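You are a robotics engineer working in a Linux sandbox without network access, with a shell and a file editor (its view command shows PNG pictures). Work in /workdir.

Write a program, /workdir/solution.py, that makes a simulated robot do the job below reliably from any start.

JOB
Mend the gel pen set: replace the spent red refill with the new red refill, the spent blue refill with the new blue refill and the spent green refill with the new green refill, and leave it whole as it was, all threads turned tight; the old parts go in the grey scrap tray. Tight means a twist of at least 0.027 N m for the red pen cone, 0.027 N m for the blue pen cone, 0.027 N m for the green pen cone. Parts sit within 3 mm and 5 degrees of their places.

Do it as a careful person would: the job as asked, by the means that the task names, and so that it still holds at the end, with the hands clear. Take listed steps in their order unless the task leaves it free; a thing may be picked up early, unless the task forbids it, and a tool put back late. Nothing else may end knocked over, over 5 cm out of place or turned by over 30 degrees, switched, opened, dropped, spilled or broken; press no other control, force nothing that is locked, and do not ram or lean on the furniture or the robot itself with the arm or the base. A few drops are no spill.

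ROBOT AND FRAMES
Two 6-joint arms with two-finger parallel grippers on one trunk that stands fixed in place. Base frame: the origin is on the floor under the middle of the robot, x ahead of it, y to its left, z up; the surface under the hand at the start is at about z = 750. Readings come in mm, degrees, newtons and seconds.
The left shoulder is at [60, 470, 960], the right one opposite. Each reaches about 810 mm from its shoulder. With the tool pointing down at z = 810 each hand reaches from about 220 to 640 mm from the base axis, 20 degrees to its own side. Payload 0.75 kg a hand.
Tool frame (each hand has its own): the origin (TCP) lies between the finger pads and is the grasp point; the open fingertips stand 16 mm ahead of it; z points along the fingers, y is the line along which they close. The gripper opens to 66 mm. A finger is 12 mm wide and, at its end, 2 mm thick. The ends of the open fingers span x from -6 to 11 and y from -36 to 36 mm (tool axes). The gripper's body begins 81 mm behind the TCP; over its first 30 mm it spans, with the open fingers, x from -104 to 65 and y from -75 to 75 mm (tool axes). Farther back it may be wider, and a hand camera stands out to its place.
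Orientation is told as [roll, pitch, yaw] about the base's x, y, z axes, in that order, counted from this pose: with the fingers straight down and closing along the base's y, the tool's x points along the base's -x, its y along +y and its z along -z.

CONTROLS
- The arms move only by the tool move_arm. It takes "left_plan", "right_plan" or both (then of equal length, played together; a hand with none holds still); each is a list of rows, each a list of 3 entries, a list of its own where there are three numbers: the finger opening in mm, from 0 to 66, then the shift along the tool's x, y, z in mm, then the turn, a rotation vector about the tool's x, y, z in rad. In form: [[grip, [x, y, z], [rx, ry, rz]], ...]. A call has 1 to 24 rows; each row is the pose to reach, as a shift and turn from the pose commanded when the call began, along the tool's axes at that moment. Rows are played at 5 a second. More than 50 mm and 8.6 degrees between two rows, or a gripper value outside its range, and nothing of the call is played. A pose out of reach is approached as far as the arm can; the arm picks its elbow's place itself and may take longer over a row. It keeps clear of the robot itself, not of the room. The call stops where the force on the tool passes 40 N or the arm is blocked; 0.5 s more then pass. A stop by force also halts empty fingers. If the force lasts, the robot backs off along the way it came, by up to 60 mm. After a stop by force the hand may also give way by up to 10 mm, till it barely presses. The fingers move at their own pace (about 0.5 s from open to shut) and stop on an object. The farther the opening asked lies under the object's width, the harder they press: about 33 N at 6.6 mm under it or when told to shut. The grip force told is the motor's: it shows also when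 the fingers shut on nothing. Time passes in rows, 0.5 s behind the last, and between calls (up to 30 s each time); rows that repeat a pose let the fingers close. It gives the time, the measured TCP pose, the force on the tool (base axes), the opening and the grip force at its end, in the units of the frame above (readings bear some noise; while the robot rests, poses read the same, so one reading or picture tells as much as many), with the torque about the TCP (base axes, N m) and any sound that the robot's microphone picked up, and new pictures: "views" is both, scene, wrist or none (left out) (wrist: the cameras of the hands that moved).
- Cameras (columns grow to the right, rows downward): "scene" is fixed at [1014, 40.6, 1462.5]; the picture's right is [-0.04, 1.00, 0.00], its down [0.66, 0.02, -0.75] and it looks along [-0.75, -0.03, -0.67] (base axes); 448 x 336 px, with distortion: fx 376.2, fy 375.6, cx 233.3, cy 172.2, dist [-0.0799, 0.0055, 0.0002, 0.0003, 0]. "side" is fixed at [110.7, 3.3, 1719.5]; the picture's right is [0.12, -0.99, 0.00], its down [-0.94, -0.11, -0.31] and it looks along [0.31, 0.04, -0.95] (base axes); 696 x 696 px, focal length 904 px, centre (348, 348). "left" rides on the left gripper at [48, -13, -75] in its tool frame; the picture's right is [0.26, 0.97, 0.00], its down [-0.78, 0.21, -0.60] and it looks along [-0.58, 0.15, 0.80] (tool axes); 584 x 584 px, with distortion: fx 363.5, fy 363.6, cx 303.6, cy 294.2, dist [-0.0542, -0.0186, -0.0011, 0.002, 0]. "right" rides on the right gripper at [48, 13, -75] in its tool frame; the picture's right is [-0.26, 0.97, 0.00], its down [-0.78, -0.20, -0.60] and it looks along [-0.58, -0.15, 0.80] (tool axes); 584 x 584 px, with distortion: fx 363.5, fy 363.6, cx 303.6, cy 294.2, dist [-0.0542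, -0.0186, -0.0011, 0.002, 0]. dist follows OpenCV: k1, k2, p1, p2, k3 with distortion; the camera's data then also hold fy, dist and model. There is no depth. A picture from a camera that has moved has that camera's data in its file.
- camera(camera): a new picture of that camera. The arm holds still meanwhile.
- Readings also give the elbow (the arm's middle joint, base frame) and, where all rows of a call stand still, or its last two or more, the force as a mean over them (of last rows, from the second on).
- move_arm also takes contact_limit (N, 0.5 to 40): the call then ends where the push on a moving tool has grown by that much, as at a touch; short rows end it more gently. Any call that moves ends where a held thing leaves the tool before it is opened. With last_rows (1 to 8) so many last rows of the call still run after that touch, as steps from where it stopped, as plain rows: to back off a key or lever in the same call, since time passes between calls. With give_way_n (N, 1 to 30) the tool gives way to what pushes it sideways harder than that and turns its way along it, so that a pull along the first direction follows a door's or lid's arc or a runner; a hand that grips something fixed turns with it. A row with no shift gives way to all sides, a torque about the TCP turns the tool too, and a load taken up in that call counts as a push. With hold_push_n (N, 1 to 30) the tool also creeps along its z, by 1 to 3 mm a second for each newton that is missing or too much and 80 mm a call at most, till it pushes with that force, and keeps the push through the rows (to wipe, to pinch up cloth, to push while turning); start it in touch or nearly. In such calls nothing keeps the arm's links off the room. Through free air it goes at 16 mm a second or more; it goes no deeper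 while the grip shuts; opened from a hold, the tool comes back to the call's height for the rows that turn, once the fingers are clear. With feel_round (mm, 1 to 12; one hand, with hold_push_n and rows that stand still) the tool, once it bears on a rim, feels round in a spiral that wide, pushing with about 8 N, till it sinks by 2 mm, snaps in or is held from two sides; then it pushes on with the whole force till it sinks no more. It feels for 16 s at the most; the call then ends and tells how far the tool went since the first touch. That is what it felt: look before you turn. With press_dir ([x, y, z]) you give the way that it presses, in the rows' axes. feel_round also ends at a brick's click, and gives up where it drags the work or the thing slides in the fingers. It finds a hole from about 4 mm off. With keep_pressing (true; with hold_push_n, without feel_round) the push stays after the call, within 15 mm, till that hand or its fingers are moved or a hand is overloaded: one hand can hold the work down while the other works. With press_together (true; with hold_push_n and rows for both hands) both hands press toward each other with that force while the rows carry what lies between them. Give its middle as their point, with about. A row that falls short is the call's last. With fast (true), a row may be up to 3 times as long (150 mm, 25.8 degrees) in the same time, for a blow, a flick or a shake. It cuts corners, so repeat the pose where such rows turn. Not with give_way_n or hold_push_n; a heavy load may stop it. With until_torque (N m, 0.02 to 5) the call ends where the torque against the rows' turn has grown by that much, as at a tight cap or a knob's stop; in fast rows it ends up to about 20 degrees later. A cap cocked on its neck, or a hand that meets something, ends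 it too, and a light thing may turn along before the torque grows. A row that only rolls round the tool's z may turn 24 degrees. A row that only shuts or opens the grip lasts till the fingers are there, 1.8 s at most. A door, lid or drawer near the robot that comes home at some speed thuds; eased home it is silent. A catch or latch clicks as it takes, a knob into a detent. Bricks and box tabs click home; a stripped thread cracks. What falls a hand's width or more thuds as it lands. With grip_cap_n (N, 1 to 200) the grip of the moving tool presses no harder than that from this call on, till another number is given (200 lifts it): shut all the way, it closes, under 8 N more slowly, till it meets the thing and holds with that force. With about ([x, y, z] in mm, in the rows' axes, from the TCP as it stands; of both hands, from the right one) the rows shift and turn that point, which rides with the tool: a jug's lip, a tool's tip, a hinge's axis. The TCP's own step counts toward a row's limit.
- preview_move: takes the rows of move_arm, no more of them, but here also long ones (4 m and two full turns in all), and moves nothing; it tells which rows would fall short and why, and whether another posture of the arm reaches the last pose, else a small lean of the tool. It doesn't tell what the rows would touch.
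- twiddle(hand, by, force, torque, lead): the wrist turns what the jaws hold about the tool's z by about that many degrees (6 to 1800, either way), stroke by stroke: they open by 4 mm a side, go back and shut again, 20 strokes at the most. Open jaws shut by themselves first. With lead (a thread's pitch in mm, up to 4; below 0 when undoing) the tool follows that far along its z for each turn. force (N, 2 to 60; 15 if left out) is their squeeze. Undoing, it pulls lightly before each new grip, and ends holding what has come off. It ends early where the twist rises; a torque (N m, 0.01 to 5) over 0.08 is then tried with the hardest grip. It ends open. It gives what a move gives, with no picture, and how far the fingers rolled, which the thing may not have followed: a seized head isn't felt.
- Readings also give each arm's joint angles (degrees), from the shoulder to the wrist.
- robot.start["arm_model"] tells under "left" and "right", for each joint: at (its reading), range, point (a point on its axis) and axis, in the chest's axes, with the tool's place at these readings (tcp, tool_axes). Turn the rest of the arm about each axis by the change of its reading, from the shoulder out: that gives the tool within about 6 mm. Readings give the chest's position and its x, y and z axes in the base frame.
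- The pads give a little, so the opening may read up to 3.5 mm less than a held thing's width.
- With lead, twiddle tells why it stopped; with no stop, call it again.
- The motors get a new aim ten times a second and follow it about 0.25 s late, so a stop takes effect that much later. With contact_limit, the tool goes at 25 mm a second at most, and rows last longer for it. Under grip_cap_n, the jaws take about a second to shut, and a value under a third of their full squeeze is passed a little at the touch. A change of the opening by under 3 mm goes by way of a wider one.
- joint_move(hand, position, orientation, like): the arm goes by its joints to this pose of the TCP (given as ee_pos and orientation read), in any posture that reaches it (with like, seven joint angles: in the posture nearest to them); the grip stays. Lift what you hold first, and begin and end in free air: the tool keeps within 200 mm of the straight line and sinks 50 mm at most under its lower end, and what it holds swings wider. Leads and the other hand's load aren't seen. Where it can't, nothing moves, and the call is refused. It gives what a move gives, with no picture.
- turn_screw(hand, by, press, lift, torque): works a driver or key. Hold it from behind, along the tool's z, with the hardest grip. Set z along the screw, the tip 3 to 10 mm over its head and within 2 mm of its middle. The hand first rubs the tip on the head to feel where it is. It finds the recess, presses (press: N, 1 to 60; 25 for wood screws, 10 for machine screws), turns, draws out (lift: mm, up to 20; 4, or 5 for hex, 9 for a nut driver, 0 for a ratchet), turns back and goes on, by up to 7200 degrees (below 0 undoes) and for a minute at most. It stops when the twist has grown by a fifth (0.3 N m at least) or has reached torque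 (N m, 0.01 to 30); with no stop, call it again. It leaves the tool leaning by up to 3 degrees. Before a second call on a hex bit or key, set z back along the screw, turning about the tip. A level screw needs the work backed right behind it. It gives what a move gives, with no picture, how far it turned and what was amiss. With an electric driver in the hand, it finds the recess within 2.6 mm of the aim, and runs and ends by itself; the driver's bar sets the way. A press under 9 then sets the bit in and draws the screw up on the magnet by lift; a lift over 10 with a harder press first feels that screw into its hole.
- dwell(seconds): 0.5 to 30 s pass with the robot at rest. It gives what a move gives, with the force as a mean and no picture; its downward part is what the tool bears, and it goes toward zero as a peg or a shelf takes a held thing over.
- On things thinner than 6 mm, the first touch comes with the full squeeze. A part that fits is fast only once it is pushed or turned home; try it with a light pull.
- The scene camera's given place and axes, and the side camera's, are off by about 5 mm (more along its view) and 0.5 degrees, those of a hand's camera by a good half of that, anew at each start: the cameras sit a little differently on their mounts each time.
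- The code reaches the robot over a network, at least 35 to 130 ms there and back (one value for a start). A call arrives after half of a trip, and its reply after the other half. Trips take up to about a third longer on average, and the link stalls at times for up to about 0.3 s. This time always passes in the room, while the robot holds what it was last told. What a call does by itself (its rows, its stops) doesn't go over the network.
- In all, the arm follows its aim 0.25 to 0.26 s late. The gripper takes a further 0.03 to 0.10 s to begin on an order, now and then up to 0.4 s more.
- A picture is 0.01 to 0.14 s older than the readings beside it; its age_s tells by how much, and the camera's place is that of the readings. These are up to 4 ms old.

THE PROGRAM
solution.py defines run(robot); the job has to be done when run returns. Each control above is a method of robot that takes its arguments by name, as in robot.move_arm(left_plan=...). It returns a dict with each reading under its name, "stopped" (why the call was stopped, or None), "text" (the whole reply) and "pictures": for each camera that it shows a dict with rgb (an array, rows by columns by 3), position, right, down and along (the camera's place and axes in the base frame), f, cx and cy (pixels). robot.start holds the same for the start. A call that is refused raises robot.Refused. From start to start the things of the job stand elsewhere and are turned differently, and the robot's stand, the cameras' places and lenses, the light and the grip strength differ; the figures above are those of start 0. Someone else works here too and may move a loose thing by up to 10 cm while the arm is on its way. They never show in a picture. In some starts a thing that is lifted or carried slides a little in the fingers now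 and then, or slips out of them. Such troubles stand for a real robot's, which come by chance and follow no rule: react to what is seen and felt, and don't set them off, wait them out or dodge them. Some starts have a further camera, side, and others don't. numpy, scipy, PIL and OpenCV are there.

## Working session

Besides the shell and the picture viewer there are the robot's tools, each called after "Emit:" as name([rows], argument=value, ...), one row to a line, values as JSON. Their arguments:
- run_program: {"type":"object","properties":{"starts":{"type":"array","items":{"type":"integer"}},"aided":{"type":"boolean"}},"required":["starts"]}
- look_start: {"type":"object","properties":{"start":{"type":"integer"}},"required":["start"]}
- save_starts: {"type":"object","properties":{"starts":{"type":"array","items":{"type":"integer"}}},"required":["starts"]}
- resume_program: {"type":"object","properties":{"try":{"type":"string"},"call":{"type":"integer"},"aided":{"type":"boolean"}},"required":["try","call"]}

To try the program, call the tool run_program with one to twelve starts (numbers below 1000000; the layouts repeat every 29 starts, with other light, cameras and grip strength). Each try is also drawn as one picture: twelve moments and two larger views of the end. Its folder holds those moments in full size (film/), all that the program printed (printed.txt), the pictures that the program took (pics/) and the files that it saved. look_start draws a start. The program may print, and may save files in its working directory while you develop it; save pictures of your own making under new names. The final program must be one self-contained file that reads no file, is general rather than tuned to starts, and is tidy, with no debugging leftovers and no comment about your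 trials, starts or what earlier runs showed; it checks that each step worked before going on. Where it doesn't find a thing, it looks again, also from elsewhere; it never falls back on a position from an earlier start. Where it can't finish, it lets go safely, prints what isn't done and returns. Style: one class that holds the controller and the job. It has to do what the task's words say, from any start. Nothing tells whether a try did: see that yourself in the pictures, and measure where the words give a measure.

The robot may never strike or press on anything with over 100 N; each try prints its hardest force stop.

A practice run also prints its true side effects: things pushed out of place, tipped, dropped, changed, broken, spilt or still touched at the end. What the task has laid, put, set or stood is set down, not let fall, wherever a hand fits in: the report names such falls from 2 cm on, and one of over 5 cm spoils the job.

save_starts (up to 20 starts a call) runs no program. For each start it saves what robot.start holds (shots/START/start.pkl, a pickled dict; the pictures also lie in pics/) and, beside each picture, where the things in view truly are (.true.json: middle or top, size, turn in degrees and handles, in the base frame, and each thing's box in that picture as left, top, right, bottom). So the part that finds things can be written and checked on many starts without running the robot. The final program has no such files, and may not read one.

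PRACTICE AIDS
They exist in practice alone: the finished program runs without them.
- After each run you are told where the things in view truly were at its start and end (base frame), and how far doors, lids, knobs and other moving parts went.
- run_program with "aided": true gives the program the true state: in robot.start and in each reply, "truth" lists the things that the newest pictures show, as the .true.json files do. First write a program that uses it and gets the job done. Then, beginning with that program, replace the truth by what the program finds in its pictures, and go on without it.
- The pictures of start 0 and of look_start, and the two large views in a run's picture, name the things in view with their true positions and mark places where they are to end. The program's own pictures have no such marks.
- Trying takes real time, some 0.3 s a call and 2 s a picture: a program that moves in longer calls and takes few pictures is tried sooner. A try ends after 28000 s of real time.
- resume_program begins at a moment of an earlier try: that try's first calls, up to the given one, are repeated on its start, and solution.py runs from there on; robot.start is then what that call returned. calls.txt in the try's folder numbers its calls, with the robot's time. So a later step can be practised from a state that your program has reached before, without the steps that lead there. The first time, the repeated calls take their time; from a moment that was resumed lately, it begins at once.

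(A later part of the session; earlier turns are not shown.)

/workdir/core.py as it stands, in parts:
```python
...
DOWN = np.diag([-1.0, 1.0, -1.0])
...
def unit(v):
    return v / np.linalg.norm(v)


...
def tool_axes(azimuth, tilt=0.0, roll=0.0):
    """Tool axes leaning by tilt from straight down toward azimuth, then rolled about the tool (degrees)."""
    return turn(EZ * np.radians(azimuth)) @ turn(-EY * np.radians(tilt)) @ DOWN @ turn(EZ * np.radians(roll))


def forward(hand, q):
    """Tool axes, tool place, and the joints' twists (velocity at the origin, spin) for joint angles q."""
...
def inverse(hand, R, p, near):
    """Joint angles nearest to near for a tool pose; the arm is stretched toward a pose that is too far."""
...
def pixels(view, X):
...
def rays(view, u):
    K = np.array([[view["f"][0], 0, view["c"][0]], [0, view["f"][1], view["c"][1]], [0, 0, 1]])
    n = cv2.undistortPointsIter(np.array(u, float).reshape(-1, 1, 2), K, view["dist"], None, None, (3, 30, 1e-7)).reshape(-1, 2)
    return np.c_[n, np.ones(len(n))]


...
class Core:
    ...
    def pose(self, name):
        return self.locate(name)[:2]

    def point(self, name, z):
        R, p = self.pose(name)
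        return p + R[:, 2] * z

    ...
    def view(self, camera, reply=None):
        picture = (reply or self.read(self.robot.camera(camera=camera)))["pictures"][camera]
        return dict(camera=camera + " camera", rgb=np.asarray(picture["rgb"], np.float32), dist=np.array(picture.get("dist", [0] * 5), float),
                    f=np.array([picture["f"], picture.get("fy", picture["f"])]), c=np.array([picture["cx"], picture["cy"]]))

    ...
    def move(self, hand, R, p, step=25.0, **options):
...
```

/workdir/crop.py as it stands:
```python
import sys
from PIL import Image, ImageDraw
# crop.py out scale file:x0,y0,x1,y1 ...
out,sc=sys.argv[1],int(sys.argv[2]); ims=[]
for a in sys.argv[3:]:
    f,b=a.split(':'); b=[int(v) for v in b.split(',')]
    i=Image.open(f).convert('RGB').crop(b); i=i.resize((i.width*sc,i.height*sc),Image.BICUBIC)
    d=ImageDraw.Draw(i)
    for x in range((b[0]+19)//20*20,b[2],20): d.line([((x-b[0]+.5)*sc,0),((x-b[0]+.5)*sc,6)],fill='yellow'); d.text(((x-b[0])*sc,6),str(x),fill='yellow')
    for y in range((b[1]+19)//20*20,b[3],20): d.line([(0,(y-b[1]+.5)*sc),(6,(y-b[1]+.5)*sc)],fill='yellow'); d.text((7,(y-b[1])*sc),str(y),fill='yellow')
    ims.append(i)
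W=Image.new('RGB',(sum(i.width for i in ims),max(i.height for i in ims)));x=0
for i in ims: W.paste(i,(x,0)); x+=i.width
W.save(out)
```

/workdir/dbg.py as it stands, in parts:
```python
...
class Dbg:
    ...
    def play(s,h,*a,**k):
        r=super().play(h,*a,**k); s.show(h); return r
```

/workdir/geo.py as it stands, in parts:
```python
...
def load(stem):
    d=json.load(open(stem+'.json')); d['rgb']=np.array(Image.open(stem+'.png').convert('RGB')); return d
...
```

```bash
cd /workdir && cat > solution.py <<'EOF'
import sys; sys.path.insert(0,'/workdir')
from dbg import *
class X(Core): pass
def run(robot):
    s=X(robot); out={}
    s.move('right',tool_axes(30,0),np.array([300.,-250,1000]))
    for tag,h,R,p in (('work','left',tool_axes(-40,3),[440.,90,960]),('hold','left',tool_axes(-25,85),[460.,60,1000])):
        s.move(h,R,np.array(p)); a0=s.arm[h]['aim'].copy(); log=[]
        amp=np.array([.5,1,1,.6,.6,.6])
        for k in list(range(0,12))+list(range(12,-12,-1))+list(range(-12,7)):
            s.play(h,[a0+np.radians(amp*k*0.125)],hold=0 if k%2 else 0)
            log.append(np.r_[np.degrees(s.arm[h]['aim']-a0),np.degrees(s.arm[h]['q']-a0),s.reply['t']])
        for k in range(3):
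            s.play(h,[],hold=5); log.append(np.r_[np.degrees(s.arm[h]['aim']-a0),np.degrees(s.arm[h]['q']-a0),s.reply['t']])
        out[tag]=np.array(log); print(np.degrees(a0))
    print(s.reply['text'])
    pickle.dump(out,open('log.pkl','wb'))
EOF
python3 -c "import matplotlib; print('mpl')"
```

```text
Traceback (most recent call last):
  File "<string>", line 1, in <module>
    import matplotlib; print('mpl')
    ^^^^^^^^^^^^^^^^^
ModuleNotFoundError: No module named 'matplotlib'
```

Emit:
run_program(starts=[0,1])

```text
start 0: the program ran to its end; ended at 108 s after 119 calls; force stops 0; side effects: none; picture: runs/012_start0/film.png
truly, at the start (base frame, mm): red pen barrel middle [460.0, 100.0, 827.0], turned -90.0 degrees; new red refill middle [400.0, 200.0, 823.0], turned -90.0 degrees; blue pen barrel middle [460.0, 30.0, 827.0], turned -90.0 degrees; new blue refill middle [400.0, 300.0, 823.0], turned -90.0 degrees; green pen barrel middle [460.0, -40.0, 827.0], turned -90.0 degrees; new green refill middle [400.0, 250.0, 823.0], turned -90.0 degrees; red pen cone middle [460.0, 100.0, 890.0], turned -90.0 degrees; red pen cap middle [460.0, 99.0, 897.0], turned -90.0 degrees; blue pen cone middle [460.0, 30.0, 890.0], turned -90.0 degrees; blue pen cap middle [460.0, 29.0, 897.0], turned -90.0 degrees; green pen cone middle [460.0, -40.0, 890.0], turned -90.0 degrees; green pen cap middle [460.0, -41.0, 897.0], turned -90.0 degrees; spent red refill middle [460.0, 100.0, 839.0], turned -90.0 degrees; spent blue refill middle [460.0, 30.0, 839.0], turned -90.0 degrees; spent green refill middle [460.0, -40.0, 839.0], turned -90.0 degrees; grey scrap tray top [390.0, -205.0, 763.0], turned -90.0 degrees
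truly, at the end (base frame, mm): red pen barrel middle [460.0, 100.0, 827.0], turned -90.0 degrees; new red refill middle [400.0, 200.0, 823.0], turned -90.0 degrees; blue pen barrel middle [460.0, 30.0, 827.0], turned -90.0 degrees; new blue refill middle [400.0, 300.0, 823.0], turned -90.0 degrees; green pen barrel middle [460.0, -40.0, 827.0], turned -90.0 degrees; new green refill middle [400.0, 250.0, 823.0], turned -90.0 degrees; red pen cone middle [460.0, 100.0, 890.0], turned -90.0 degrees; red pen cap middle [460.0, 99.0, 897.0], turned -90.0 degrees; blue pen cone middle [460.0, 30.0, 890.0], turned -90.0 degrees; blue pen cap middle [460.0, 29.0, 897.0], turned -90.0 degrees; green pen cone middle [460.0, -40.0, 890.0], turned -90.0 degrees; green pen cap middle [460.0, -41.0, 897.0], turned -90.0 degrees; spent red refill middle [460.0, 100.0, 839.0], turned -90.0 degrees; spent blue refill middle [460.0, 30.0, 839.0], turned -90.0 degrees; spent green refill middle [460.0, -40.0, 839.0], turned -90.0 degrees; grey scrap tray top [390.0, -205.0, 763.0], turned -90.0 degrees
[-45.25  36.98  54.1    0.07  86.06  -4.96]
[ -56.1    22.23  109.91  134.33   45.57 -147.37]
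t: 108.3
left_ee_pos: [459.3, 62.9, 987.5]
left_orientation: [15.9, -83.6, -40.9]
left_force: [0.1, -0.7, 1.4]
left_mean force: [0.22, -0.93, 2.26]
left_ft_torque: [-0.01, 0.06, 0.03]
left_width: 65.8
left_grip_force: 0.1
left_joint angles: [55.8, 22.8, 0.0, 110.2, -134.6, 45.8, 146.6]
left_elbow: [156.2, 327.5, 1214.0]
right_ee_pos: [298.8, -251.3, 1004.3]
right_orientation: [0.7, -1.1, 29.9]
right_force: [0.1, 0.6, -0.1]
right_mean force: [0.07, 0.48, -0.19]
right_ft_torque: [0.03, -0.01, -0.01]
right_width: 66.1
right_grip_force: 0.1
right_joint angles: [42.2, -6.4, 0.0, 108.1, 0.5, 77.1, 12.1]
right_elbow: [77.0, -450.7, 1263.2]
left joints allow a turn about the tool's z of: [320.0, -20.0]
chest position: [0.1, -0.1, 960.0]
chest axes: [[1.0, 0.0, 0.0], [0.0, 1.0, 0.0], [0.0, 0.0, 1.0]]

start 1: the program ran to its end; ended at 100 s after 119 calls; force stops 0; side effects: none; picture: runs/012_start1/film.png
truly, at the start (base frame, mm): red pen barrel middle [460.0, 0.0, 827.0], turned -90.0 degrees; new red refill middle [400.0, 100.0, 823.0], turned -90.0 degrees; blue pen barrel middle [460.0, -70.0, 827.0], turned -90.0 degrees; new blue refill middle [400.0, 200.0, 823.0], turned -90.0 degrees; green pen barrel middle [460.0, -140.0, 827.0], turned -90.0 degrees; new green refill middle [400.0, 150.0, 823.0], turned -90.0 degrees; red pen cone middle [460.0, 0.0, 890.0], turned -90.0 degrees; red pen cap middle [460.0, -1.0, 897.0], turned -90.0 degrees; blue pen cone middle [460.0, -70.0, 890.0], turned -90.0 degrees; blue pen cap middle [460.0, -72.0, 897.0], turned -90.0 degrees; green pen cone middle [460.0, -140.0, 890.0], turned -90.0 degrees; green pen cap middle [460.0, -141.0, 897.0], turned -90.0 degrees; spent red refill middle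 [460.0, 0.0, 839.0], turned -90.0 degrees; spent green refill middle [460.0, -140.0, 839.0], turned -90.0 degrees; grey scrap tray top [390.0, -305.0, 763.0], turned -90.0 degrees; gel pen work board middle [400.0, -70.0, 774.0], turned -90.0 degrees
truly, at the end (base frame, mm): red pen barrel middle [460.0, 0.0, 827.0], turned -90.0 degrees; new red refill middle [400.0, 100.0, 823.0], turned -90.0 degrees; blue pen barrel middle [460.0, -70.0, 827.0], turned -90.0 degrees; new blue refill middle [400.0, 200.0, 823.0], turned -90.0 degrees; green pen barrel middle [460.0, -140.0, 827.0], turned -90.0 degrees; new green refill middle [400.0, 150.0, 823.0], turned -90.0 degrees; red pen cone middle [460.0, 0.0, 890.0], turned -90.0 degrees; red pen cap middle [460.0, -1.0, 897.0], turned -90.0 degrees; blue pen cone middle [460.0, -70.0, 890.0], turned -90.0 degrees; blue pen cap middle [460.0, -72.0, 897.0], turned -90.0 degrees; green pen cone middle [460.0, -140.0, 890.0], turned -90.0 degrees; green pen cap middle [460.0, -141.0, 897.0], turned -90.0 degrees; spent red refill middle [460.0, 0.0, 839.0], turned -90.0 degrees; spent blue refill middle [460.0, -70.0, 839.0], turned -90.0 degrees; spent green refill middle [460.0, -140.0, 839.0], turned -90.0 degrees; grey scrap tray top [390.0, -305.0, 763.0], turned -90.0 degrees
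[-44.92  36.98  54.1    0.07  85.61  -4.96]
[ -56.32   22.53  109.63  134.47   45.82 -147.55]
t: 99.9
left_ee_pos: [457.7, 61.3, 988.8]
left_orientation: [16.1, -84.1, -41.2]
left_force: [-0.2, -1.4, 3.4]
left_mean force: [-0.55, -0.58, 2.25]
left_ft_torque: [-0.07, -0.05, 0.12]
left_width: 66.1
left_grip_force: 0.1
left_joint angles: [56.2, 22.9, 0.0, 110.1, -134.6, 46.4, 146.8]
left_elbow: [154.5, 325.8, 1212.2]
right_ee_pos: [299.3, -250.1, 1003.6]
right_orientation: [0.1, -1.0, 30.0]
right_force: [0.5, -0.4, -0.3]
right_mean force: [0.23, 0.34, -0.06]
right_ft_torque: [0.01, -0.01, 0.03]
right_width: 66.1
right_grip_force: 0.0
right_joint angles: [42.6, -5.9, 0.0, 107.7, -0.1, 77.3, 12.5]
right_elbow: [80.9, -452.0, 1263.3]
left joints allow a turn about the tool's z of: [320.0, -20.0]
chest position: [-0.0, 0.1, 959.9]
chest axes: [[1.0, 0.0, 0.0], [0.0, 1.0, 0.0], [0.0, 0.0, 1.0]]
```

```bash
cd /workdir && cat > plot.py <<'EOF'
import numpy as np, cv2
def grid(panels,cols,out,w=300,h=220):
    W=np.full((h*((len(panels)+cols-1)//cols),w*cols,3),255,np.uint8); C=[(200,0,0),(0,0,220),(0,150,0),(0,0,0),(200,0,200),(0,160,200)]
    for k,(title,curves) in enumerate(panels):
        xs=np.concatenate([c[0] for c in curves]); ys=np.concatenate([c[1] for c in curves]); x0,x1,y0,y1=xs.min(),xs.max()+1e-9,ys.min(),ys.max()+1e-9
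        o=np.array([w*(k%cols),h*(k//cols)]); cv2.rectangle(W,tuple(o),tuple(o+[w,h]),(180,180,180))
        for (x,y),c in zip(curves,C*9):
            P=np.int32(np.c_[10+(np.array(x)-x0)/(x1-x0)*(w-20),h-10-(np.array(y)-y0)/(y1-y0)*(h-40)]+o)
            cv2.polylines(W,[P],False,c,1,cv2.LINE_AA)
            for p in P: cv2.circle(W,tuple(p),1,c,-1)
        cv2.putText(W,f"{title} x{x0:.2f}..{x1:.2f} y{y0:.2f}..{y1:.2f}",tuple(o+[3,14]),0,0.38,(0,0,0),1,cv2.LINE_AA)
    cv2.imwrite(out,W)
EOF
python3 -c "
import pickle,plot,numpy as np
L=[pickle.load(open(f'runs/012_start{k}/log.pkl','rb')) for k in (0,1)]
plot.grid([(f'{t} q{j+1}',[(l[t][:,j],l[t][:,6+j]) for l in L]) for t in ('work','hold') for j in range(6)],3,'m.png',400,260)
"; ls -l --time-style=full-iso runs/012_start0/solution.py runs/012_start0/log.pkl runs/012_start1/log.pkl runs/012_start1/film.png
```

```text
-rw-r--r-- 1 agent agent   12270 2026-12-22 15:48:18.166956691 +0000 runs/012_start0/log.pkl
-rw-r--r-- 1 agent agent     938 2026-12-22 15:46:16.848335182 +0000 runs/012_start0/solution.py
-rw-r--r-- 1 agent agent 1177768 1970-01-01 00:00:00.000000000 +0000 runs/012_start1/film.png
-rw-r--r-- 1 agent agent   12270 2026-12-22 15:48:11.609661500 +0000 runs/012_start1/log.pkl
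```

View /workdir/m.png

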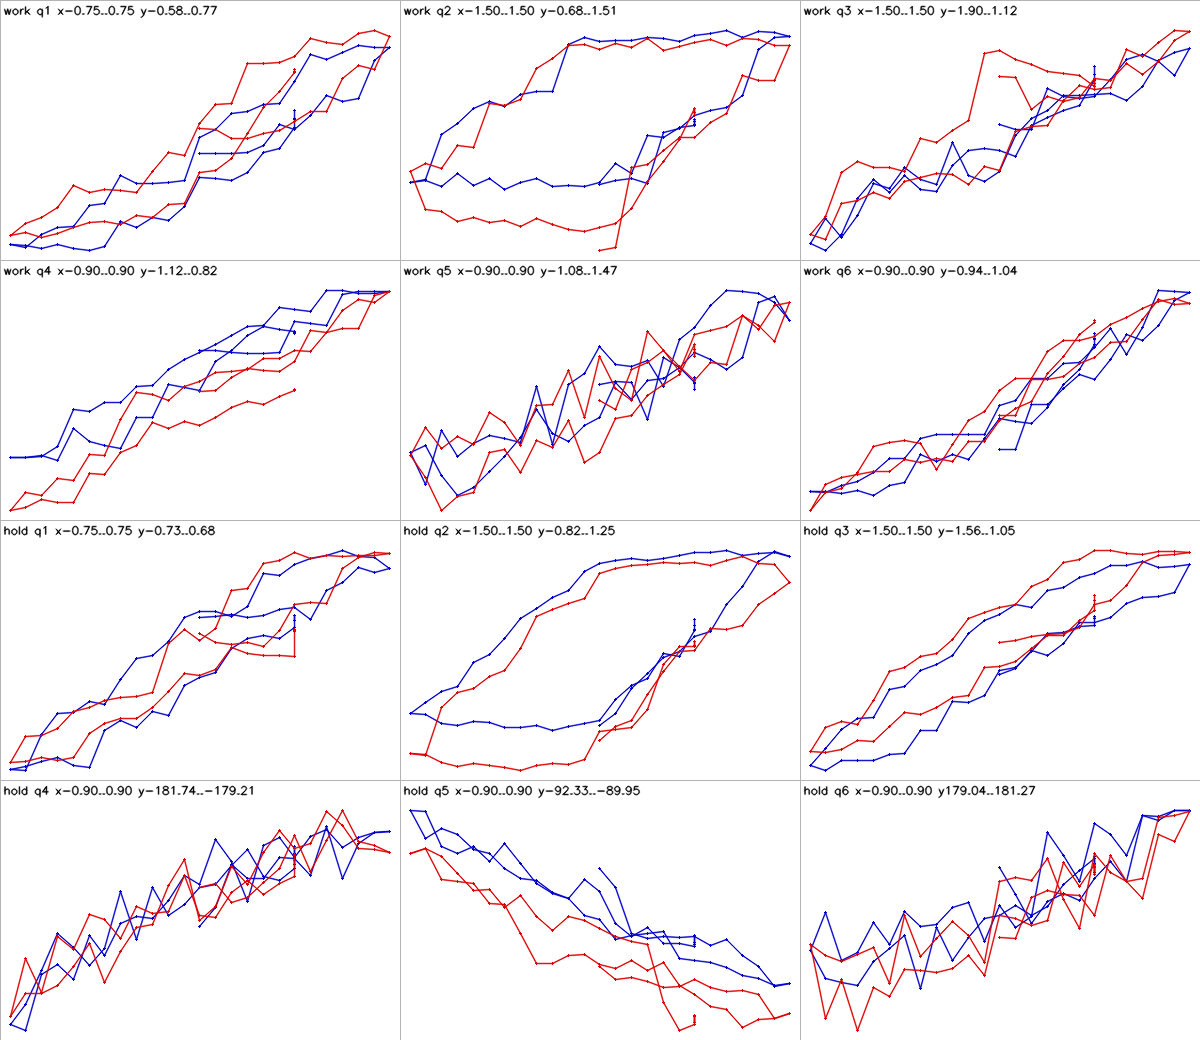

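```bash
cd /workdir && cat > solution.py <<'EOF'
import sys; sys.path.insert(0,'/workdir')
from dbg import *
class X(Core): pass
def run(robot):
    s=X(robot); log=[]; h='left'
    s.move('right',tool_axes(30,0),np.array([300.,-250,1000]))
    s.move(h,tool_axes(-40,3),np.array([440.,90,960])); a0=s.arm[h]['aim'].copy()
    for k in range(26):
        d=[0,0,0,0,0.1*k,0] if k<10 else [0,0,0,0.1*(k-9),0.9,0] if k<18 else [0,0.1*(k-17),0,0.8,0.9,0]
        r=s.play(h,[a0+np.radians(d)],hold=1); c=robot.camera(camera=h)
        log.append((s.arm[h]['aim'].copy(),dict(r),dict(c)))
    pickle.dump(log,open('log.pkl','wb'))
EOF
```

```text
(no output)
```

Emit:
run_program(starts=[0])

```text
start 0: the program ran to its end; ended at 34 s after 54 calls; force stops 0; side effects: none; picture: runs/013_start0/film.png
truly, at the start (base frame, mm): red pen barrel middle [460.0, 100.0, 827.0], turned -90.0 degrees; new red refill middle [400.0, 200.0, 823.0], turned -90.0 degrees; blue pen barrel middle [460.0, 30.0, 827.0], turned -90.0 degrees; new blue refill middle [400.0, 300.0, 823.0], turned -90.0 degrees; green pen barrel middle [460.0, -40.0, 827.0], turned -90.0 degrees; new green refill middle [400.0, 250.0, 823.0], turned -90.0 degrees; red pen cone middle [460.0, 100.0, 890.0], turned -90.0 degrees; red pen cap middle [460.0, 99.0, 897.0], turned -90.0 degrees; blue pen cone middle [460.0, 30.0, 890.0], turned -90.0 degrees; blue pen cap middle [460.0, 29.0, 897.0], turned -90.0 degrees; green pen cone middle [460.0, -40.0, 890.0], turned -90.0 degrees; green pen cap middle [460.0, -41.0, 897.0], turned -90.0 degrees; spent red refill middle [460.0, 100.0, 839.0], turned -90.0 degrees; spent blue refill middle [460.0, 30.0, 839.0], turned -90.0 degrees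; spent green refill middle [460.0, -40.0, 839.0], turned -90.0 degrees; grey scrap tray top [390.0, -205.0, 763.0], turned -90.0 degrees
truly, at the end (base frame, mm): red pen barrel middle [460.0, 100.0, 827.0], turned -90.0 degrees; new red refill middle [400.0, 200.0, 823.0], turned -90.0 degrees; blue pen barrel middle [460.0, 30.0, 827.0], turned -90.0 degrees; new blue refill middle [400.0, 300.0, 823.0], turned -90.0 degrees; green pen barrel middle [460.0, -40.0, 827.0], turned -90.0 degrees; new green refill middle [400.0, 250.0, 823.0], turned -90.0 degrees; red pen cone middle [460.0, 100.0, 890.0], turned -90.0 degrees; red pen cap middle [460.0, 99.0, 897.0], turned -90.0 degrees; blue pen cone middle [460.0, 30.0, 890.0], turned -90.0 degrees; blue pen cap middle [460.0, 29.0, 897.0], turned -90.0 degrees; green pen cone middle [460.0, -40.0, 890.0], turned -90.0 degrees; green pen cap middle [460.0, -41.0, 897.0], turned -90.0 degrees; spent red refill middle [460.0, 100.0, 839.0], turned -90.0 degrees; spent blue refill middle [460.0, 30.0, 839.0], turned -90.0 degrees; spent green refill middle [460.0, -40.0, 839.0], turned -90.0 degrees; grey scrap tray top [390.0, -205.0, 763.0], turned -90.0 degrees
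```

```bash
cd /workdir && cat > t.py <<'EOF'
import pickle,numpy as np,cv2
from core import *
np.set_printoptions(precision=2,suppress=True,linewidth=220)
L=pickle.load(open('runs/013_start0/log.pkl','rb'))
g=lambda c:cv2.cvtColor(np.asarray(c['pictures']['left']['rgb'],np.uint8),cv2.COLOR_RGB2GRAY)
g0=g(L[0][2]); m=np.zeros_like(g0); m[:230]=255
P=cv2.goodFeaturesToTrack(g0,40,0.05,8,mask=m); print(len(P))
a0=L[0][0]; q0=None
for aim,r,c in L:
    R=Rotation.from_euler("xyz", r["left_orientation"], degrees=True).as_matrix() @ DOWN
    q=inverse('left',R,np.array(r['left_ee_pos']),aim); j=np.array(r['left_joint angles'])[[0,1,3,4,5,6]]*[-1,1,1,-1,1,-1]
    pic=c['pictures']['left']; Rc=np.array([pic['right'],pic['down'],pic['along']]).T; pc=np.array(pic['position'])
    Q,st,_=cv2.calcOpticalFlowPyrLK(g0,g(c),P,None)
    if q0 is None:
        q0=q;j0=j;p0=np.array(r['left_ee_pos']); v=dict(f=np.array([pic['f'],pic['fy']]),c=np.array([pic['cx'],pic['cy']]),dist=np.array(pic['dist']))
        d=rays(v,P[:,0])@Rc.T; W=pc+d*((765-pc[2])/d[:,2])[:,None]; Rh,ph,_=forward('left',q); Rl,pl=Rh.T@Rc,Rh.T@(pc-ph)
    def pr(q):
        Rh,ph,_=forward('left',q); return np.median(pixels(v,(W-ph-Rh@pl)@(Rh@Rl))-P[:,0],0)
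    print('dq',np.degrees(q-q0),'dj',(j-j0),'flow',np.median(Q-P,0)[0],'pose',pr(q),'joint',pr(q0+np.radians(j-j0)),'cam',np.median(pixels(v,(W-pc)@Rc)-P[:,0],0),'dp',r['left_ee_pos']-p0)
print(r['left_joint angles'],r['left_orientation'],c['left_orientation'] if 'left_orientation' in c else c.keys(),pic['right'],pic['position'])
EOF
python3 t.py
```

```text
40
dq [0. 0. 0. 0. 0. 0.] dj [0. 0. 0. 0. 0. 0.] flow [0. 0.] pose [-0.   -0.04] joint [-0.   -0.04] cam [-0.   -0.04] dp [0. 0. 0.]
dq [ 0.    0.04 -0.09 -0.    0.05  0.1 ] dj [0. 0. 0. 0. 0. 0.] flow [ 0.15 -0.26] pose [ 0.14 -0.29] joint [-0.   -0.04] cam [ 0.12 -0.24] dp [ 0.1 -0.1  0.1]
dq [-0.01  0.06 -0.12 -0.    0.06  0.09] dj [0. 0. 0. 0. 0. 0.] flow [ 0.28 -0.25] pose [ 0.27 -0.35] joint [-0.   -0.04] cam [ 0.15 -0.29] dp [ 0.1 -0.2  0.1]
dq [-0.01  0.08 -0.14 -0.    0.06  0.09] dj [ 0.   0.1 -0.1  0.   0.   0. ] flow [ 0.38 -0.33] pose [ 0.4  -0.36] joint [ 0.19 -0.35] cam [ 0.33 -0.29] dp [ 0.1 -0.3  0. ]
dq [ 0.01  0.05 -0.1  -0.04  0.35  0.22] dj [ 0.   0.1 -0.1  0.   0.4  0.2] flow [-0.37  2.83] pose [-0.62  2.68] joint [-1.05  3.56] cam [-0.18  3.18] dp [-0.6  0.6  0. ]
dq [ 0.01  0.07 -0.15 -0.04  0.38  0.31] dj [ 0.   0.1 -0.1  0.   0.4  0.2] flow [-0.3   2.66] pose [-0.41  2.56] joint [-1.05  3.56] cam [-0.23  3.03] dp [-0.6  0.5  0.1]
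dq [-0.    0.09 -0.19 -0.04  0.39  0.3 ] dj [ 0.   0.1 -0.2  0.   0.4  0.2] flow [-0.07  2.3 ] pose [-0.29  2.51] joint [-0.71  2.35] cam [-0.05  2.91] dp [-0.6  0.4  0.1]
dq [ 0.    0.32 -0.6  -0.07  0.88  0.31] dj [ 0.   0.3 -0.6  0.   0.9  0.2] flow [-0.44  3.83] pose [-0.65  4.38] joint [-1.34  4.12] cam [-0.68  4.31] dp [-0.8  0.5  0.1]
dq [ 0.    0.36 -0.69 -0.07  0.92  0.31] dj [ 0.   0.3 -0.6  0.   0.9  0.2] flow [-0.33  3.56] pose [-0.59  4.15] joint [-1.34  4.12] cam [-0.55  4.17] dp [-0.7  0.4  0.2]
dq [ 0.    0.36 -0.67 -0.06  0.91  0.21] dj [ 0.   0.3 -0.6  0.   0.9  0.2] flow [-0.22  3.71] pose [-0.66  4.1 ] joint [-1.34  4.12] cam [-0.61  4.12] dp [-0.7  0.4  0.1]
dq [-0.01  0.34 -0.62 -0.07  0.87  0.3 ] dj [ 0.   0.4 -0.6  0.   0.9  0.2] flow [-0.69  4.39] pose [-0.53  4.36] joint [-1.52  5.07] cam [-0.64  4.29] dp [-0.8  0.4  0. ]
dq [-0.01  0.34 -0.6  -0.07  0.85  0.3 ] dj [ 0.   0.4 -0.6  0.   0.9  0.2] flow [-0.42  4.16] pose [-0.54  4.4 ] joint [-1.52  5.07] cam [-0.68  4.44] dp [-0.8  0.4 -0.1]
dq [-0.01  0.34 -0.56 -0.07  0.82  0.3 ] dj [ 0.   0.4 -0.6  0.   0.9  0.2] flow [-0.32  4.32] pose [-0.54  4.45] joint [-1.52  5.07] cam [-0.7   4.59] dp [-0.8  0.4 -0.3]
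dq [-0.01  0.37 -0.59  0.24  0.84  0.18] dj [ 0.   0.4 -0.6  0.3  0.9  0.1] flow [-3.31  3.72] pose [-3.36  3.67] joint [-4.35  4.02] cam [-3.63  4.15] dp [-0.1  1.1 -0.4]
dq [-0.01  0.33 -0.48  0.24  0.78  0.18] dj [ 0.   0.4 -0.6  0.3  0.9  0.1] flow [-3.32  3.95] pose [-3.44  3.94] joint [-4.35  4.02] cam [-3.64  4.41] dp [-0.2  1.2 -0.6]
dq [-0.01  0.33 -0.46  0.24  0.76  0.18] dj [ 0.   0.4 -0.6  0.3  0.9  0.1] flow [-3.22  4.14] pose [-3.44  4.  ] joint [-4.35  4.02] cam [-3.68  4.53] dp [-0.2  1.2 -0.7]
dq [-0.01  0.42 -0.63  0.22  0.93  0.28] dj [ 0.   0.4 -0.6  0.3  0.9  0.1] flow [-3.26  4.22] pose [-3.5   4.56] joint [-4.35  4.02] cam [-3.76  4.69] dp [-0.2  1.2 -0.7]
dq [-0.02  0.39 -0.59  0.54  0.85  0.16] dj [-0.1  0.4 -0.6  0.6  0.9  0.1] flow [-6.05  3.37] pose [-6.08  2.91] joint [-5.8   3.59] cam [-5.89  3.86] dp [ 0.6  1.8 -0.6]
dq [-0.02  0.47 -0.71  0.53  0.99  0.15] dj [-0.1  0.4 -0.6  0.6  0.9  0.1] flow [-5.99  3.55] pose [-6.15  3.64] joint [-5.8   3.59] cam [-5.81  3.9 ] dp [ 0.5  1.8 -0.7]
dq [-0.02  0.47 -0.67  0.53  0.95  0.15] dj [-0.1  0.4 -0.5  0.6  0.9  0.1] flow [-5.93  3.66] pose [-6.14  3.68] joint [-6.12  4.78] cam [-6.02  4.12] dp [ 0.5  1.8 -0.9]
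dq [-0.07  0.44 -0.43  0.61  0.95  0.1 ] dj [-0.1  0.5 -0.5  0.6  1.1  0.1] flow [-6.79  6.8 ] pose [-7.07  6.24] joint [-6.94  7.59] cam [-6.7   6.54] dp [-0.2  2.3 -1.9]
dq [-0.07  0.54 -0.55  0.6   1.07  0.11] dj [-0.1  0.6 -0.6  0.6  1.1  0.1] flow [-6.66  6.56] pose [-7.21  6.86] joint [-6.86  7.27] cam [-6.73  6.55] dp [-0.2  2.3 -2.2]
dq [-0.07  0.48 -0.41  0.61  0.89  0.2 ] dj [-0.1  0.6 -0.6  0.6  1.1  0.1] flow [-6.5   6.33] pose [-6.93  6.19] joint [-6.86  7.27] cam [-6.6  6.3] dp [-0.1  2.2 -2.4]
dq [-0.04  0.55 -0.53  0.52  0.83  0.23] dj [-0.1  0.6 -0.6  0.6  0.9  0.1] flow [-5.92  4.74] pose [-5.93  4.8 ] joint [-6.11  5.1 ] cam [-6.28  4.79] dp [ 0.3  1.7 -2.4]
dq [-0.06  1.02 -0.63  0.76  1.08  0.11] dj [-0.1  1.  -0.6  0.9  1.1  0.1] flow [-8.67  9.67] pose [-9.89  9.22] joint [-10.71   9.25] cam [-9.88  9.07] dp [ 0.4  2.6 -6.3]
dq [-0.07  1.1  -0.79  0.76  1.16  0.09] dj [-0.1  1.1 -0.8  0.9  1.3  0. ] flow [-8.61  9.68] pose [-9.55  8.86] joint [-10.94   9.67] cam [-9.81  9.05] dp [ 0.5  2.3 -6.2]
[45.3, 37.9, 0.0, 53.3, -1.1, 87.6, 5.2] [0.9, -1.4, -40.1] dict_keys(['stopped', 'text', 'taken', 'pictures']) [0.43 0.9  0.01] [ 392.3  113.6 1027. ]
```

```bash
cd /workdir && cat > solution.py <<'EOF'
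import sys; sys.path.insert(0,'/workdir')
from dbg import *
class X(Core): pass
def run(robot):
    s=X(robot); h='left'; rng=np.random.default_rng(0)
    s.move('right',tool_axes(30,0),np.array([300.,-250,1000]))
    s.move(h,tool_axes(-40,3),np.array([440.,90,960])); a0=s.arm[h]['aim'].copy()
    W=np.radians([0,0,0,-1,-1,0]); A=np.radians([-.6,-2.4,-1.2,-1,-1,0]); S=np.radians([0,-2.4,0,0,0,0])
    modes={'wrist1':[W,W],'wrist2':[W,W,W/2],'wristbig':[2*W,2*W,W],'all1':[A,A],'all2':[A,A,A*.5],'all3':[A*1.5,A*1.5,A,A*.5],'allslow':[A,A,A*.5,A*.3,A*.15],'sh':[S,S],'sh3':[S,S,S*.4,S*.2]}
    for m,rows in modes.items():
        E=[];J=[]
        for k in range(9):
            d=np.radians(rng.uniform(-.12,.12,6))*(rows[0]!=0)
            r=s.play(h,[a0+d+x for x in rows]+[a0+d],hold=1)
            E.append(np.array(r['left_ee_pos'])-forward(h,a0+d)[1]); J.append(np.degrees(a0+d)-np.array(r['left_joint angles'])[[0,1,3,4,5,6]]*[-1,1,1,-1,1,-1])
        print(m,'mean',np.mean(E[1:],0),'std',np.std(E[1:],0),'first',E[0],'lag',np.mean(J[1:],0),np.std(J[1:],0))
EOF
```

```text
(no output)
```

Emit:
run_program(starts=[0,3])

```text
start 0: the program ran to its end; ended at 137 s after 83 calls; force stops 0; side effects: none; picture: runs/014_start0/film.png
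truly, at the start (base frame, mm): red pen barrel middle [460.0, 100.0, 827.0], turned -90.0 degrees; new red refill middle [400.0, 200.0, 823.0], turned -90.0 degrees; blue pen barrel middle [460.0, 30.0, 827.0], turned -90.0 degrees; new blue refill middle [400.0, 300.0, 823.0], turned -90.0 degrees; green pen barrel middle [460.0, -40.0, 827.0], turned -90.0 degrees; new green refill middle [400.0, 250.0, 823.0], turned -90.0 degrees; red pen cone middle [460.0, 100.0, 890.0], turned -90.0 degrees; red pen cap middle [460.0, 99.0, 897.0], turned -90.0 degrees; blue pen cone middle [460.0, 30.0, 890.0], turned -90.0 degrees; blue pen cap middle [460.0, 29.0, 897.0], turned -90.0 degrees; green pen cone middle [460.0, -40.0, 890.0], turned -90.0 degrees; green pen cap middle [460.0, -41.0, 897.0], turned -90.0 degrees; spent red refill middle [460.0, 100.0, 839.0], turned -90.0 degrees; spent blue refill middle [460.0, 30.0, 839.0], turned -90.0 degrees; spent green refill middle [460.0, -40.0, 839.0], turned -90.0 degrees; grey scrap tray top [390.0, -205.0, 763.0], turned -90.0 degrees
truly, at the end (base frame, mm): red pen barrel middle [460.0, 100.0, 827.0], turned -90.0 degrees; new red refill middle [400.0, 200.0, 823.0], turned -90.0 degrees; blue pen barrel middle [460.0, 30.0, 827.0], turned -90.0 degrees; new blue refill middle [400.0, 300.0, 823.0], turned -90.0 degrees; green pen barrel middle [460.0, -40.0, 827.0], turned -90.0 degrees; new green refill middle [400.0, 250.0, 823.0], turned -90.0 degrees; red pen cone middle [460.0, 100.0, 890.0], turned -90.0 degrees; red pen cap middle [460.0, 99.0, 897.0], turned -90.0 degrees; blue pen cone middle [460.0, 30.0, 890.0], turned -90.0 degrees; blue pen cap middle [460.0, 29.0, 897.0], turned -90.0 degrees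; green pen cone middle [460.0, -40.0, 890.0], turned -90.0 degrees; green pen cap middle [460.0, -41.0, 897.0], turned -90.0 degrees; spent red refill middle [460.0, 100.0, 839.0], turned -90.0 degrees; spent blue refill middle [460.0, 30.0, 839.0], turned -90.0 degrees; spent green refill middle [460.0, -40.0, 839.0], turned -90.0 degrees; grey scrap tray top [390.0, -205.0, 763.0], turned -90.0 degrees
wrist1 mean [ 0.92 -1.14  1.45] std [0.56 0.53 0.36] first [ 1.18 -0.83  0.71] lag [-0.05 -0.07  0.38  0.09  0.01  0.03] [0.   0.09 0.16 0.07 0.21 0.12]
wrist2 mean [ 0.43 -0.98 -0.54] std [0.78 0.54 0.35] first [ 0.17 -1.15  1.28] lag [ 0.03 -0.26  0.36  0.1  -0.1  -0.01] [0.04 0.05 0.05 0.13 0.24 0.05]
wristbig mean [ 0.64 -1.26 -0.62] std [0.38 0.53 0.78] first [ 0.52 -0.48  0.  ] lag [ 0.05 -0.32  0.49  0.04 -0.12  0.04] [0.   0.   0.13 0.1  0.2  0.  ]
all1 mean [-0.39 -2.61  5.39] std [0.45 0.42 1.02] first [-0.33 -3.24  5.52] lag [ 0.18  0.2   0.7   0.1  -0.26  0.01] [0.06 0.15 0.22 0.1  0.17 0.08]
all2 mean [-0.39 -2.55  5.33] std [0.37 0.9  0.68] first [ 0.25 -2.68  5.68] lag [ 0.19  0.23  0.61  0.08 -0.19  0.04] [0.08 0.13 0.25 0.12 0.08 0.07]
all3 mean [ 0.03 -2.5   5.61] std [0.41 0.41 0.88] first [ 0.17 -2.01  5.63] lag [ 0.16  0.22  0.65  0.07 -0.18 -0.05] [0.08 0.1  0.18 0.08 0.09 0.06]
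allslow mean [-0.52 -2.28  4.56] std [0.34 0.42 1.36] first [-0.79 -1.37  3.78] lag [ 0.19  0.13  0.65  0.11 -0.28 -0.01] [0.04 0.18 0.14 0.09 0.2  0.09]
sh mean [-0.43 -1.39  4.28] std [0.32 0.32 1.78] first [-1.19 -1.43  6.63] lag [ 0.15  0.08  0.64 -0.03 -0.48  0.03] [0.   0.26 0.16 0.09 0.24 0.06]
sh3 mean [ 0.17 -0.92  3.75] std [0.4  0.39 2.18] first [-0.29 -0.33  2.29] lag [ 0.05  0.02  0.73 -0.03 -0.54 -0.06] [0.   0.24 0.15 0.   0.22 0.  ]

start 3: the program ran to its end; ended at 137 s after 83 calls; force stops 0; side effects: none; picture: runs/014_start3/film.png
truly, at the start (base frame, mm): red pen barrel middle [460.0, 100.0, 827.0], turned -90.0 degrees; new red refill middle [400.0, 200.0, 823.0], turned -90.0 degrees; blue pen barrel middle [460.0, 30.0, 827.0], turned -90.0 degrees; new blue refill middle [400.0, 300.0, 823.0], turned -90.0 degrees; green pen barrel middle [460.0, -40.0, 827.0], turned -90.0 degrees; new green refill middle [400.0, 250.0, 823.0], turned -90.0 degrees; red pen cone middle [460.0, 100.0, 890.0], turned -90.0 degrees; red pen cap middle [460.0, 99.0, 897.0], turned -90.0 degrees; blue pen cone middle [460.0, 30.0, 890.0], turned -90.0 degrees; blue pen cap middle [460.0, 28.0, 897.0], turned -90.0 degrees; green pen cone middle [460.0, -40.0, 890.0], turned -90.0 degrees; green pen cap middle [460.0, -41.0, 897.0], turned -90.0 degrees; spent red refill middle [460.0, 100.0, 839.0], turned -90.0 degrees; spent green refill middle [460.0, -40.0, 839.0], turned -90.0 degrees; grey scrap tray top [390.0, -205.0, 763.0], turned -90.0 degrees; pen stand middle [460.0, 30.0, 781.0], turned -90.0 degrees
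truly, at the end (base frame, mm): red pen barrel middle [460.0, 100.0, 827.0], turned -90.0 degrees; new red refill middle [400.0, 200.0, 823.0], turned -90.0 degrees; blue pen barrel middle [460.0, 30.0, 827.0], turned -90.0 degrees; new blue refill middle [400.0, 300.0, 823.0], turned -90.0 degrees; green pen barrel middle [460.0, -40.0, 827.0], turned -90.0 degrees; new green refill middle [400.0, 250.0, 823.0], turned -90.0 degrees; red pen cone middle [460.0, 100.0, 890.0], turned -90.0 degrees; red pen cap middle [460.0, 99.0, 897.0], turned -90.0 degrees; blue pen cone middle [460.0, 30.0, 890.0], turned -90.0 degrees; blue pen cap middle [460.0, 28.0, 897.0], turned -90.0 degrees; green pen cone middle [460.0, -40.0, 890.0], turned -90.0 degrees; green pen cap middle [460.0, -41.0, 897.0], turned -90.0 degrees; spent red refill middle [460.0, 100.0, 839.0], turned -90.0 degrees; spent green refill middle [460.0, -40.0, 839.0], turned -90.0 degrees; grey scrap tray top [390.0, -205.0, 763.0], turned -90.0 degrees; pen stand middle [460.0, 30.0, 781.0], turned -90.0 degrees
wrist1 mean [-0.   -0.92 -1.29] std [0.66 0.75 0.34] first [ 0.98 -1.32  0.71] lag [-0.02 -0.26  0.21  0.29 -0.05  0.05] [0.   0.05 0.08 0.13 0.23 0.03]
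wrist2 mean [ 0.57 -0.83 -0.86] std [0.35 0.7  0.33] first [ 0.98 -1.24 -0.92] lag [-0.02 -0.32  0.41  0.22 -0.14  0.04] [0.   0.   0.08 0.18 0.13 0.  ]
wristbig mean [ 0.95 -1.06 -1.17] std [0.53 0.49 0.82] first [ 1.02 -1.47 -0.9 ] lag [-0.02 -0.41  0.46  0.21 -0.05  0.04] [0.   0.03 0.15 0.09 0.2  0.  ]
all1 mean [ 0.48 -1.87  4.1 ] std [1.05 0.51 0.84] first [-0.72 -2.32  5.12] lag [-0.01  0.05  0.73  0.29 -0.27 -0.14] [0.13 0.24 0.42 0.1  0.32 0.11]
all2 mean [-0.21 -3.15  4.45] std [0.89 0.81 1.04] first [ 0.66 -2.57  5.38] lag [ 0.16 -0.03  0.9   0.23 -0.37 -0.02] [0.1  0.14 0.25 0.11 0.14 0.05]
all3 mean [ 0.41 -2.94  5.38] std [0.8  0.58 0.87] first [ 0.18 -2.6   5.53] lag [ 0.11  0.12  0.8   0.18 -0.14 -0.09] [0.07 0.2  0.36 0.09 0.22 0.07]
allslow mean [ 0.11 -2.25  4.64] std [0.51 0.71 1.31] first [ 0.12 -2.36  5.38] lag [ 0.09  0.08  0.71  0.23 -0.29 -0.01] [0.06 0.14 0.13 0.09 0.12 0.05]
sh mean [ 0.84 -0.92  4.43] std [0.45 0.7  1.02] first [ 0.01 -1.82  2.63] lag [-0.02  0.03  0.75  0.14 -0.44 -0.26] [0.   0.15 0.18 0.04 0.21 0.  ]
sh3 mean [0.02 0.39 2.37] std [0.43 0.45 1.49] first [ 0.81 -0.52  6.29] lag [-0.03  0.09  0.26  0.07 -0.37 -0.26] [0.03 0.13 0.2  0.09 0.23 0.05]
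```

```bash
cd /workdir && cat > rect.py <<'EOF'
import numpy as np, cv2, json, pickle
from PIL import Image
from core import *
def load_view(png):
    j=json.load(open(png[:-4]+'.json')); cam=png[:-4].split('_')[-1]
    return dict(camera=cam+' camera',rgb=np.asarray(Image.open(png).convert('RGB'),np.float32),dist=np.array(j.get('dist',[0]*5),float),f=np.array([j['f'],j.get('fy',j['f'])]),c=np.array([j['cx'],j['cy']]))
def state(p):
    s=Core.__new__(Core); s.nodes,s.cov,s.arm=pickle.load(open(p,'rb'))[:3]; return s
def rectify(s,view,name,z0,z1,half=9,sc=14,gain=1.6):
    Rc,pc=s.pose(view['camera']); R,p=s.pose(name); e=unit(np.cross(R[:,2],pc-p))
    z,x=np.meshgrid(np.arange(z1,z0,-1/sc),np.arange(-half,half,1/sc),indexing='ij')
    W=p+z[...,None]*R[:,2]+x[...,None]*e
    u=pixels(view,(W.reshape(-1,3)-pc)@Rc).reshape(*z.shape,2)
    im=np.clip(cv2.remap(view['rgb'],u[...,0].astype('f'),u[...,1].astype('f'),cv2.INTER_CUBIC)*gain,0,255).astype(np.uint8)
    for zz in range(int(np.ceil(z0)),int(z1)+1):
        y=int((z1-zz)*sc); cv2.line(im,(0,y),(8 if zz%5==0 else 3,y),(255,255,0))
        if zz%5==0: cv2.putText(im,str(zz),(10,y+4),0,0.35,(255,255,0))
    for xx in range(-half+1,half): cv2.line(im,(int((xx+half)*sc),0),(int((xx+half)*sc),10 if xx%5==0 else 4),(255,255,0))
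    d=R.T@(pc-s.point(name,(z0+z1)/2)); print(name,'elev',np.degrees(np.arcsin(d[2]/np.linalg.norm(d))).round(),'dist',np.linalg.norm(d).round())
    return im
EOF
python3 -c "
from rect import *
s=state('runs/010_start0/state.pkl')
ims=[rectify(s,load_view('runs/010_start0/pics/'+f),'red barrel',100,142,sc=18,gain=g) for f,g in (('090_left.png',1.6),('091_right.png',2.5))]
Image.fromarray(np.hstack(ims)).save('m.png')
"; python3 crop.py m2.png 5 runs/010_start0/pics/104_left.png:210,270,360,510
```

```text
red barrel elev 58.0 dist 99.0
red barrel elev -30.0 dist 107.0
```

View /workdir/m.png

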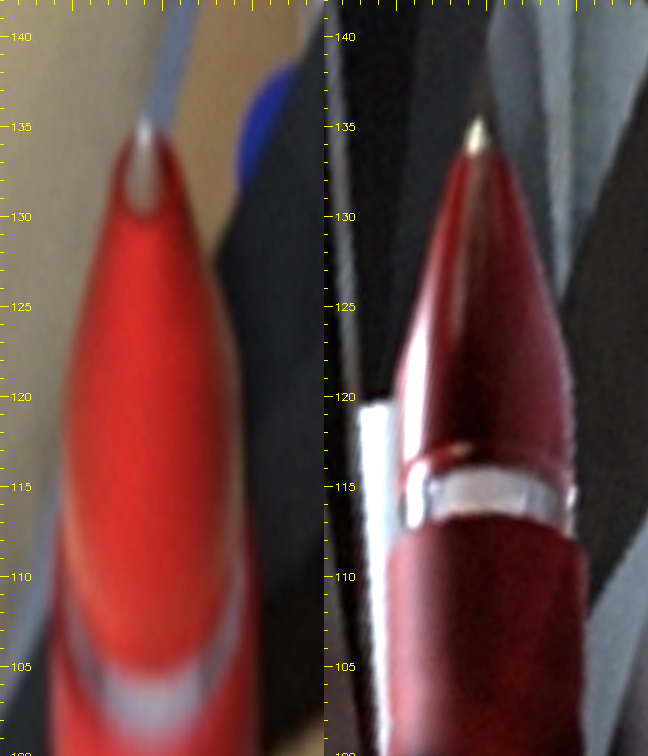

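```bash
cd /workdir && cat > t.py <<'EOF'
from rect import *
import pickle
np.set_printoptions(precision=0,suppress=True,linewidth=200)
st=pickle.load(open('shots/0/start.pkl','rb'))
am=st['arm_model']['left']; print([ (j['range']) for j in am['joints']] if 'joints' in am else am)
s=state('runs/010_start0/state.pkl')
F=np.array([[x,y,z] for z,xs,ys in ((16.3,(-1.2,8.8),(0,2.5)),(1.8,(-6,12.2),(1.2,9.5)),(-14,(-11.8,15),(2.6,17)),(-62,(-22,20),(7,40))) for x in xs for y in ys])
ims=[]
for f in ('090_left.png','091_right.png'):
    v=load_view('runs/010_start0/pics/'+f); im=np.clip(v['rgb']*2,0,255).astype(np.uint8); Rc,pc=s.pose(v['camera'])
    for h in HANDS:
        R,p=s.pose(h)
        for side in (1,-1):
            P=(F+EY*s.arm[h]['width']/2)*[1,side,1]
            for a in range(16):
                for b in range(a):
                    if a-b==4 or (a//4==b//4 and (a^b) in (1,2)):
                        X=(np.linspace(P[a],P[b],20)@R.T+p-pc)@Rc; X=X[(X[:,2]>8)&(np.abs(X[:,:2]).max(1)<1.2*X[:,2])]
                        if len(X)>1: cv2.polylines(im,[np.int32(pixels(v,X)+.5)],False,(255,255,0) if h=='left' else (0,255,255))
    ims.append(im)
Image.fromarray(np.hstack(ims)).save('m.png')
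for h,ys,sg in (('right',(150,100,30,0,-40,-70,-140),1),('left',(-40,-70,-140),-1)):
    for y in ys:
        az=np.degrees(np.arctan2(y-SHOULDER[h][1],400))-sg*28
        print(h,y,round(az),[np.degrees(inverse(h,tool_axes(az,85),np.array([460,y,z]),np.radians([0,0,90,-sg*120,60,sg*120]))) for z in (850,900,1030)])
EOF
python3 t.py
```

```text
{'at': [41.24, 9.72, 0.0, 82.13, -0.03, 89.0, 41.09], 'range': [[-175.0, 175.0], [-104.0, 70.0], [0.0, 0.0], [2.0, 178.0], [-175.0, 175.0], [-105.0, 126.0], [-175.0, 175.0]], 'point': [[60.0, 470.0, -48.0], [60.0, 470.0, 0.0], [60.0, 470.0, 0.0], [142.2, 397.9, 285.6], [292.5, 266.1, 279.2], [367.7, 200.2, 276.0], [366.5, 201.3, 171.3]], 'axis': [[0.0, 0.0, -1.0], [0.6593, 0.7519, 0.0], [0.0, 0.0, 0.0], [0.6593, 0.7519, 0.0], [-0.7515, 0.6589, 0.0322], [0.6593, 0.7519, 0.0004], [0.0108, -0.01, 0.9999]], 'slides': [False, False, False, False, False, False, False], 'tcp': [365.6, 202.3, 76.3], 'tool_axes': [[-0.9999, 0.0019, 0.01], [0.002, 0.9999, 0.01], [-0.01, 0.01, -0.9999]]}
right 150 29 [array([  67.,   71.,   47., -115.,   42.,  126.]), array([  67.,   64.,   50., -112.,   41.,  121.]), array([ 67.,  52.,  47., -94.,  37.,  99.])]
right 100 27 [array([  65.,   61.,   66., -124.,   48.,  139.]), array([  65.,   55.,   69., -121.,   46.,  134.]), array([  65.,   42.,   67., -105.,   40.,  113.])]
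right 30 23 [array([  63.,   53.,   86., -129.,   55.,  149.]), array([  63.,   46.,   88., -127.,   52.,  144.]), array([  63.,   31.,   86., -114.,   44.,  125.])]
right 0 22 [array([  62.,   50.,   92., -131.,   58.,  153.]), array([  62.,   43.,   94., -128.,   55.,  148.]), array([  62.,   28.,   93., -116.,   45.,  129.])]
right -40 19 [array([  60.,   47.,  100., -132.,   61.,  156.]), array([  60.,   40.,  102., -130.,   58.,  152.]), array([  60.,   23.,  101., -118.,   47.,  132.])]
right -70 17 [array([  58.,   45.,  106., -133.,   64.,  159.]), array([  58.,   37.,  108., -130.,   60.,  154.]), array([  58.,   20.,  106., -119.,   49.,  134.])]
right -140 12 [array([  55.,   41.,  117., -133.,   69.,  164.]), array([  55.,   33.,  119., -131.,   65.,  159.]), array([  55.,   13.,  117., -120.,   52.,  138.])]
left -40 -24 [array([ -63.,   54.,   83.,  129.,   54., -148.]), array([ -63.,   47.,   85.,  126.,   51., -143.]), array([ -63.,   33.,   83.,  113.,   43., -124.])]
left -70 -25 [array([ -64.,   57.,   75.,  127.,   51., -144.]), array([ -64.,   51.,   78.,  124.,   48., -139.]), array([ -64.,   37.,   76.,  110.,   41., -119.])]
left -140 -29 [array([ -66.,   68.,   51.,  117.,   43., -129.]), array([ -66.,   62.,   54.,  114.,   42., -125.]), array([ -66.,   50.,   52.,   97.,   38., -103.])]
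```

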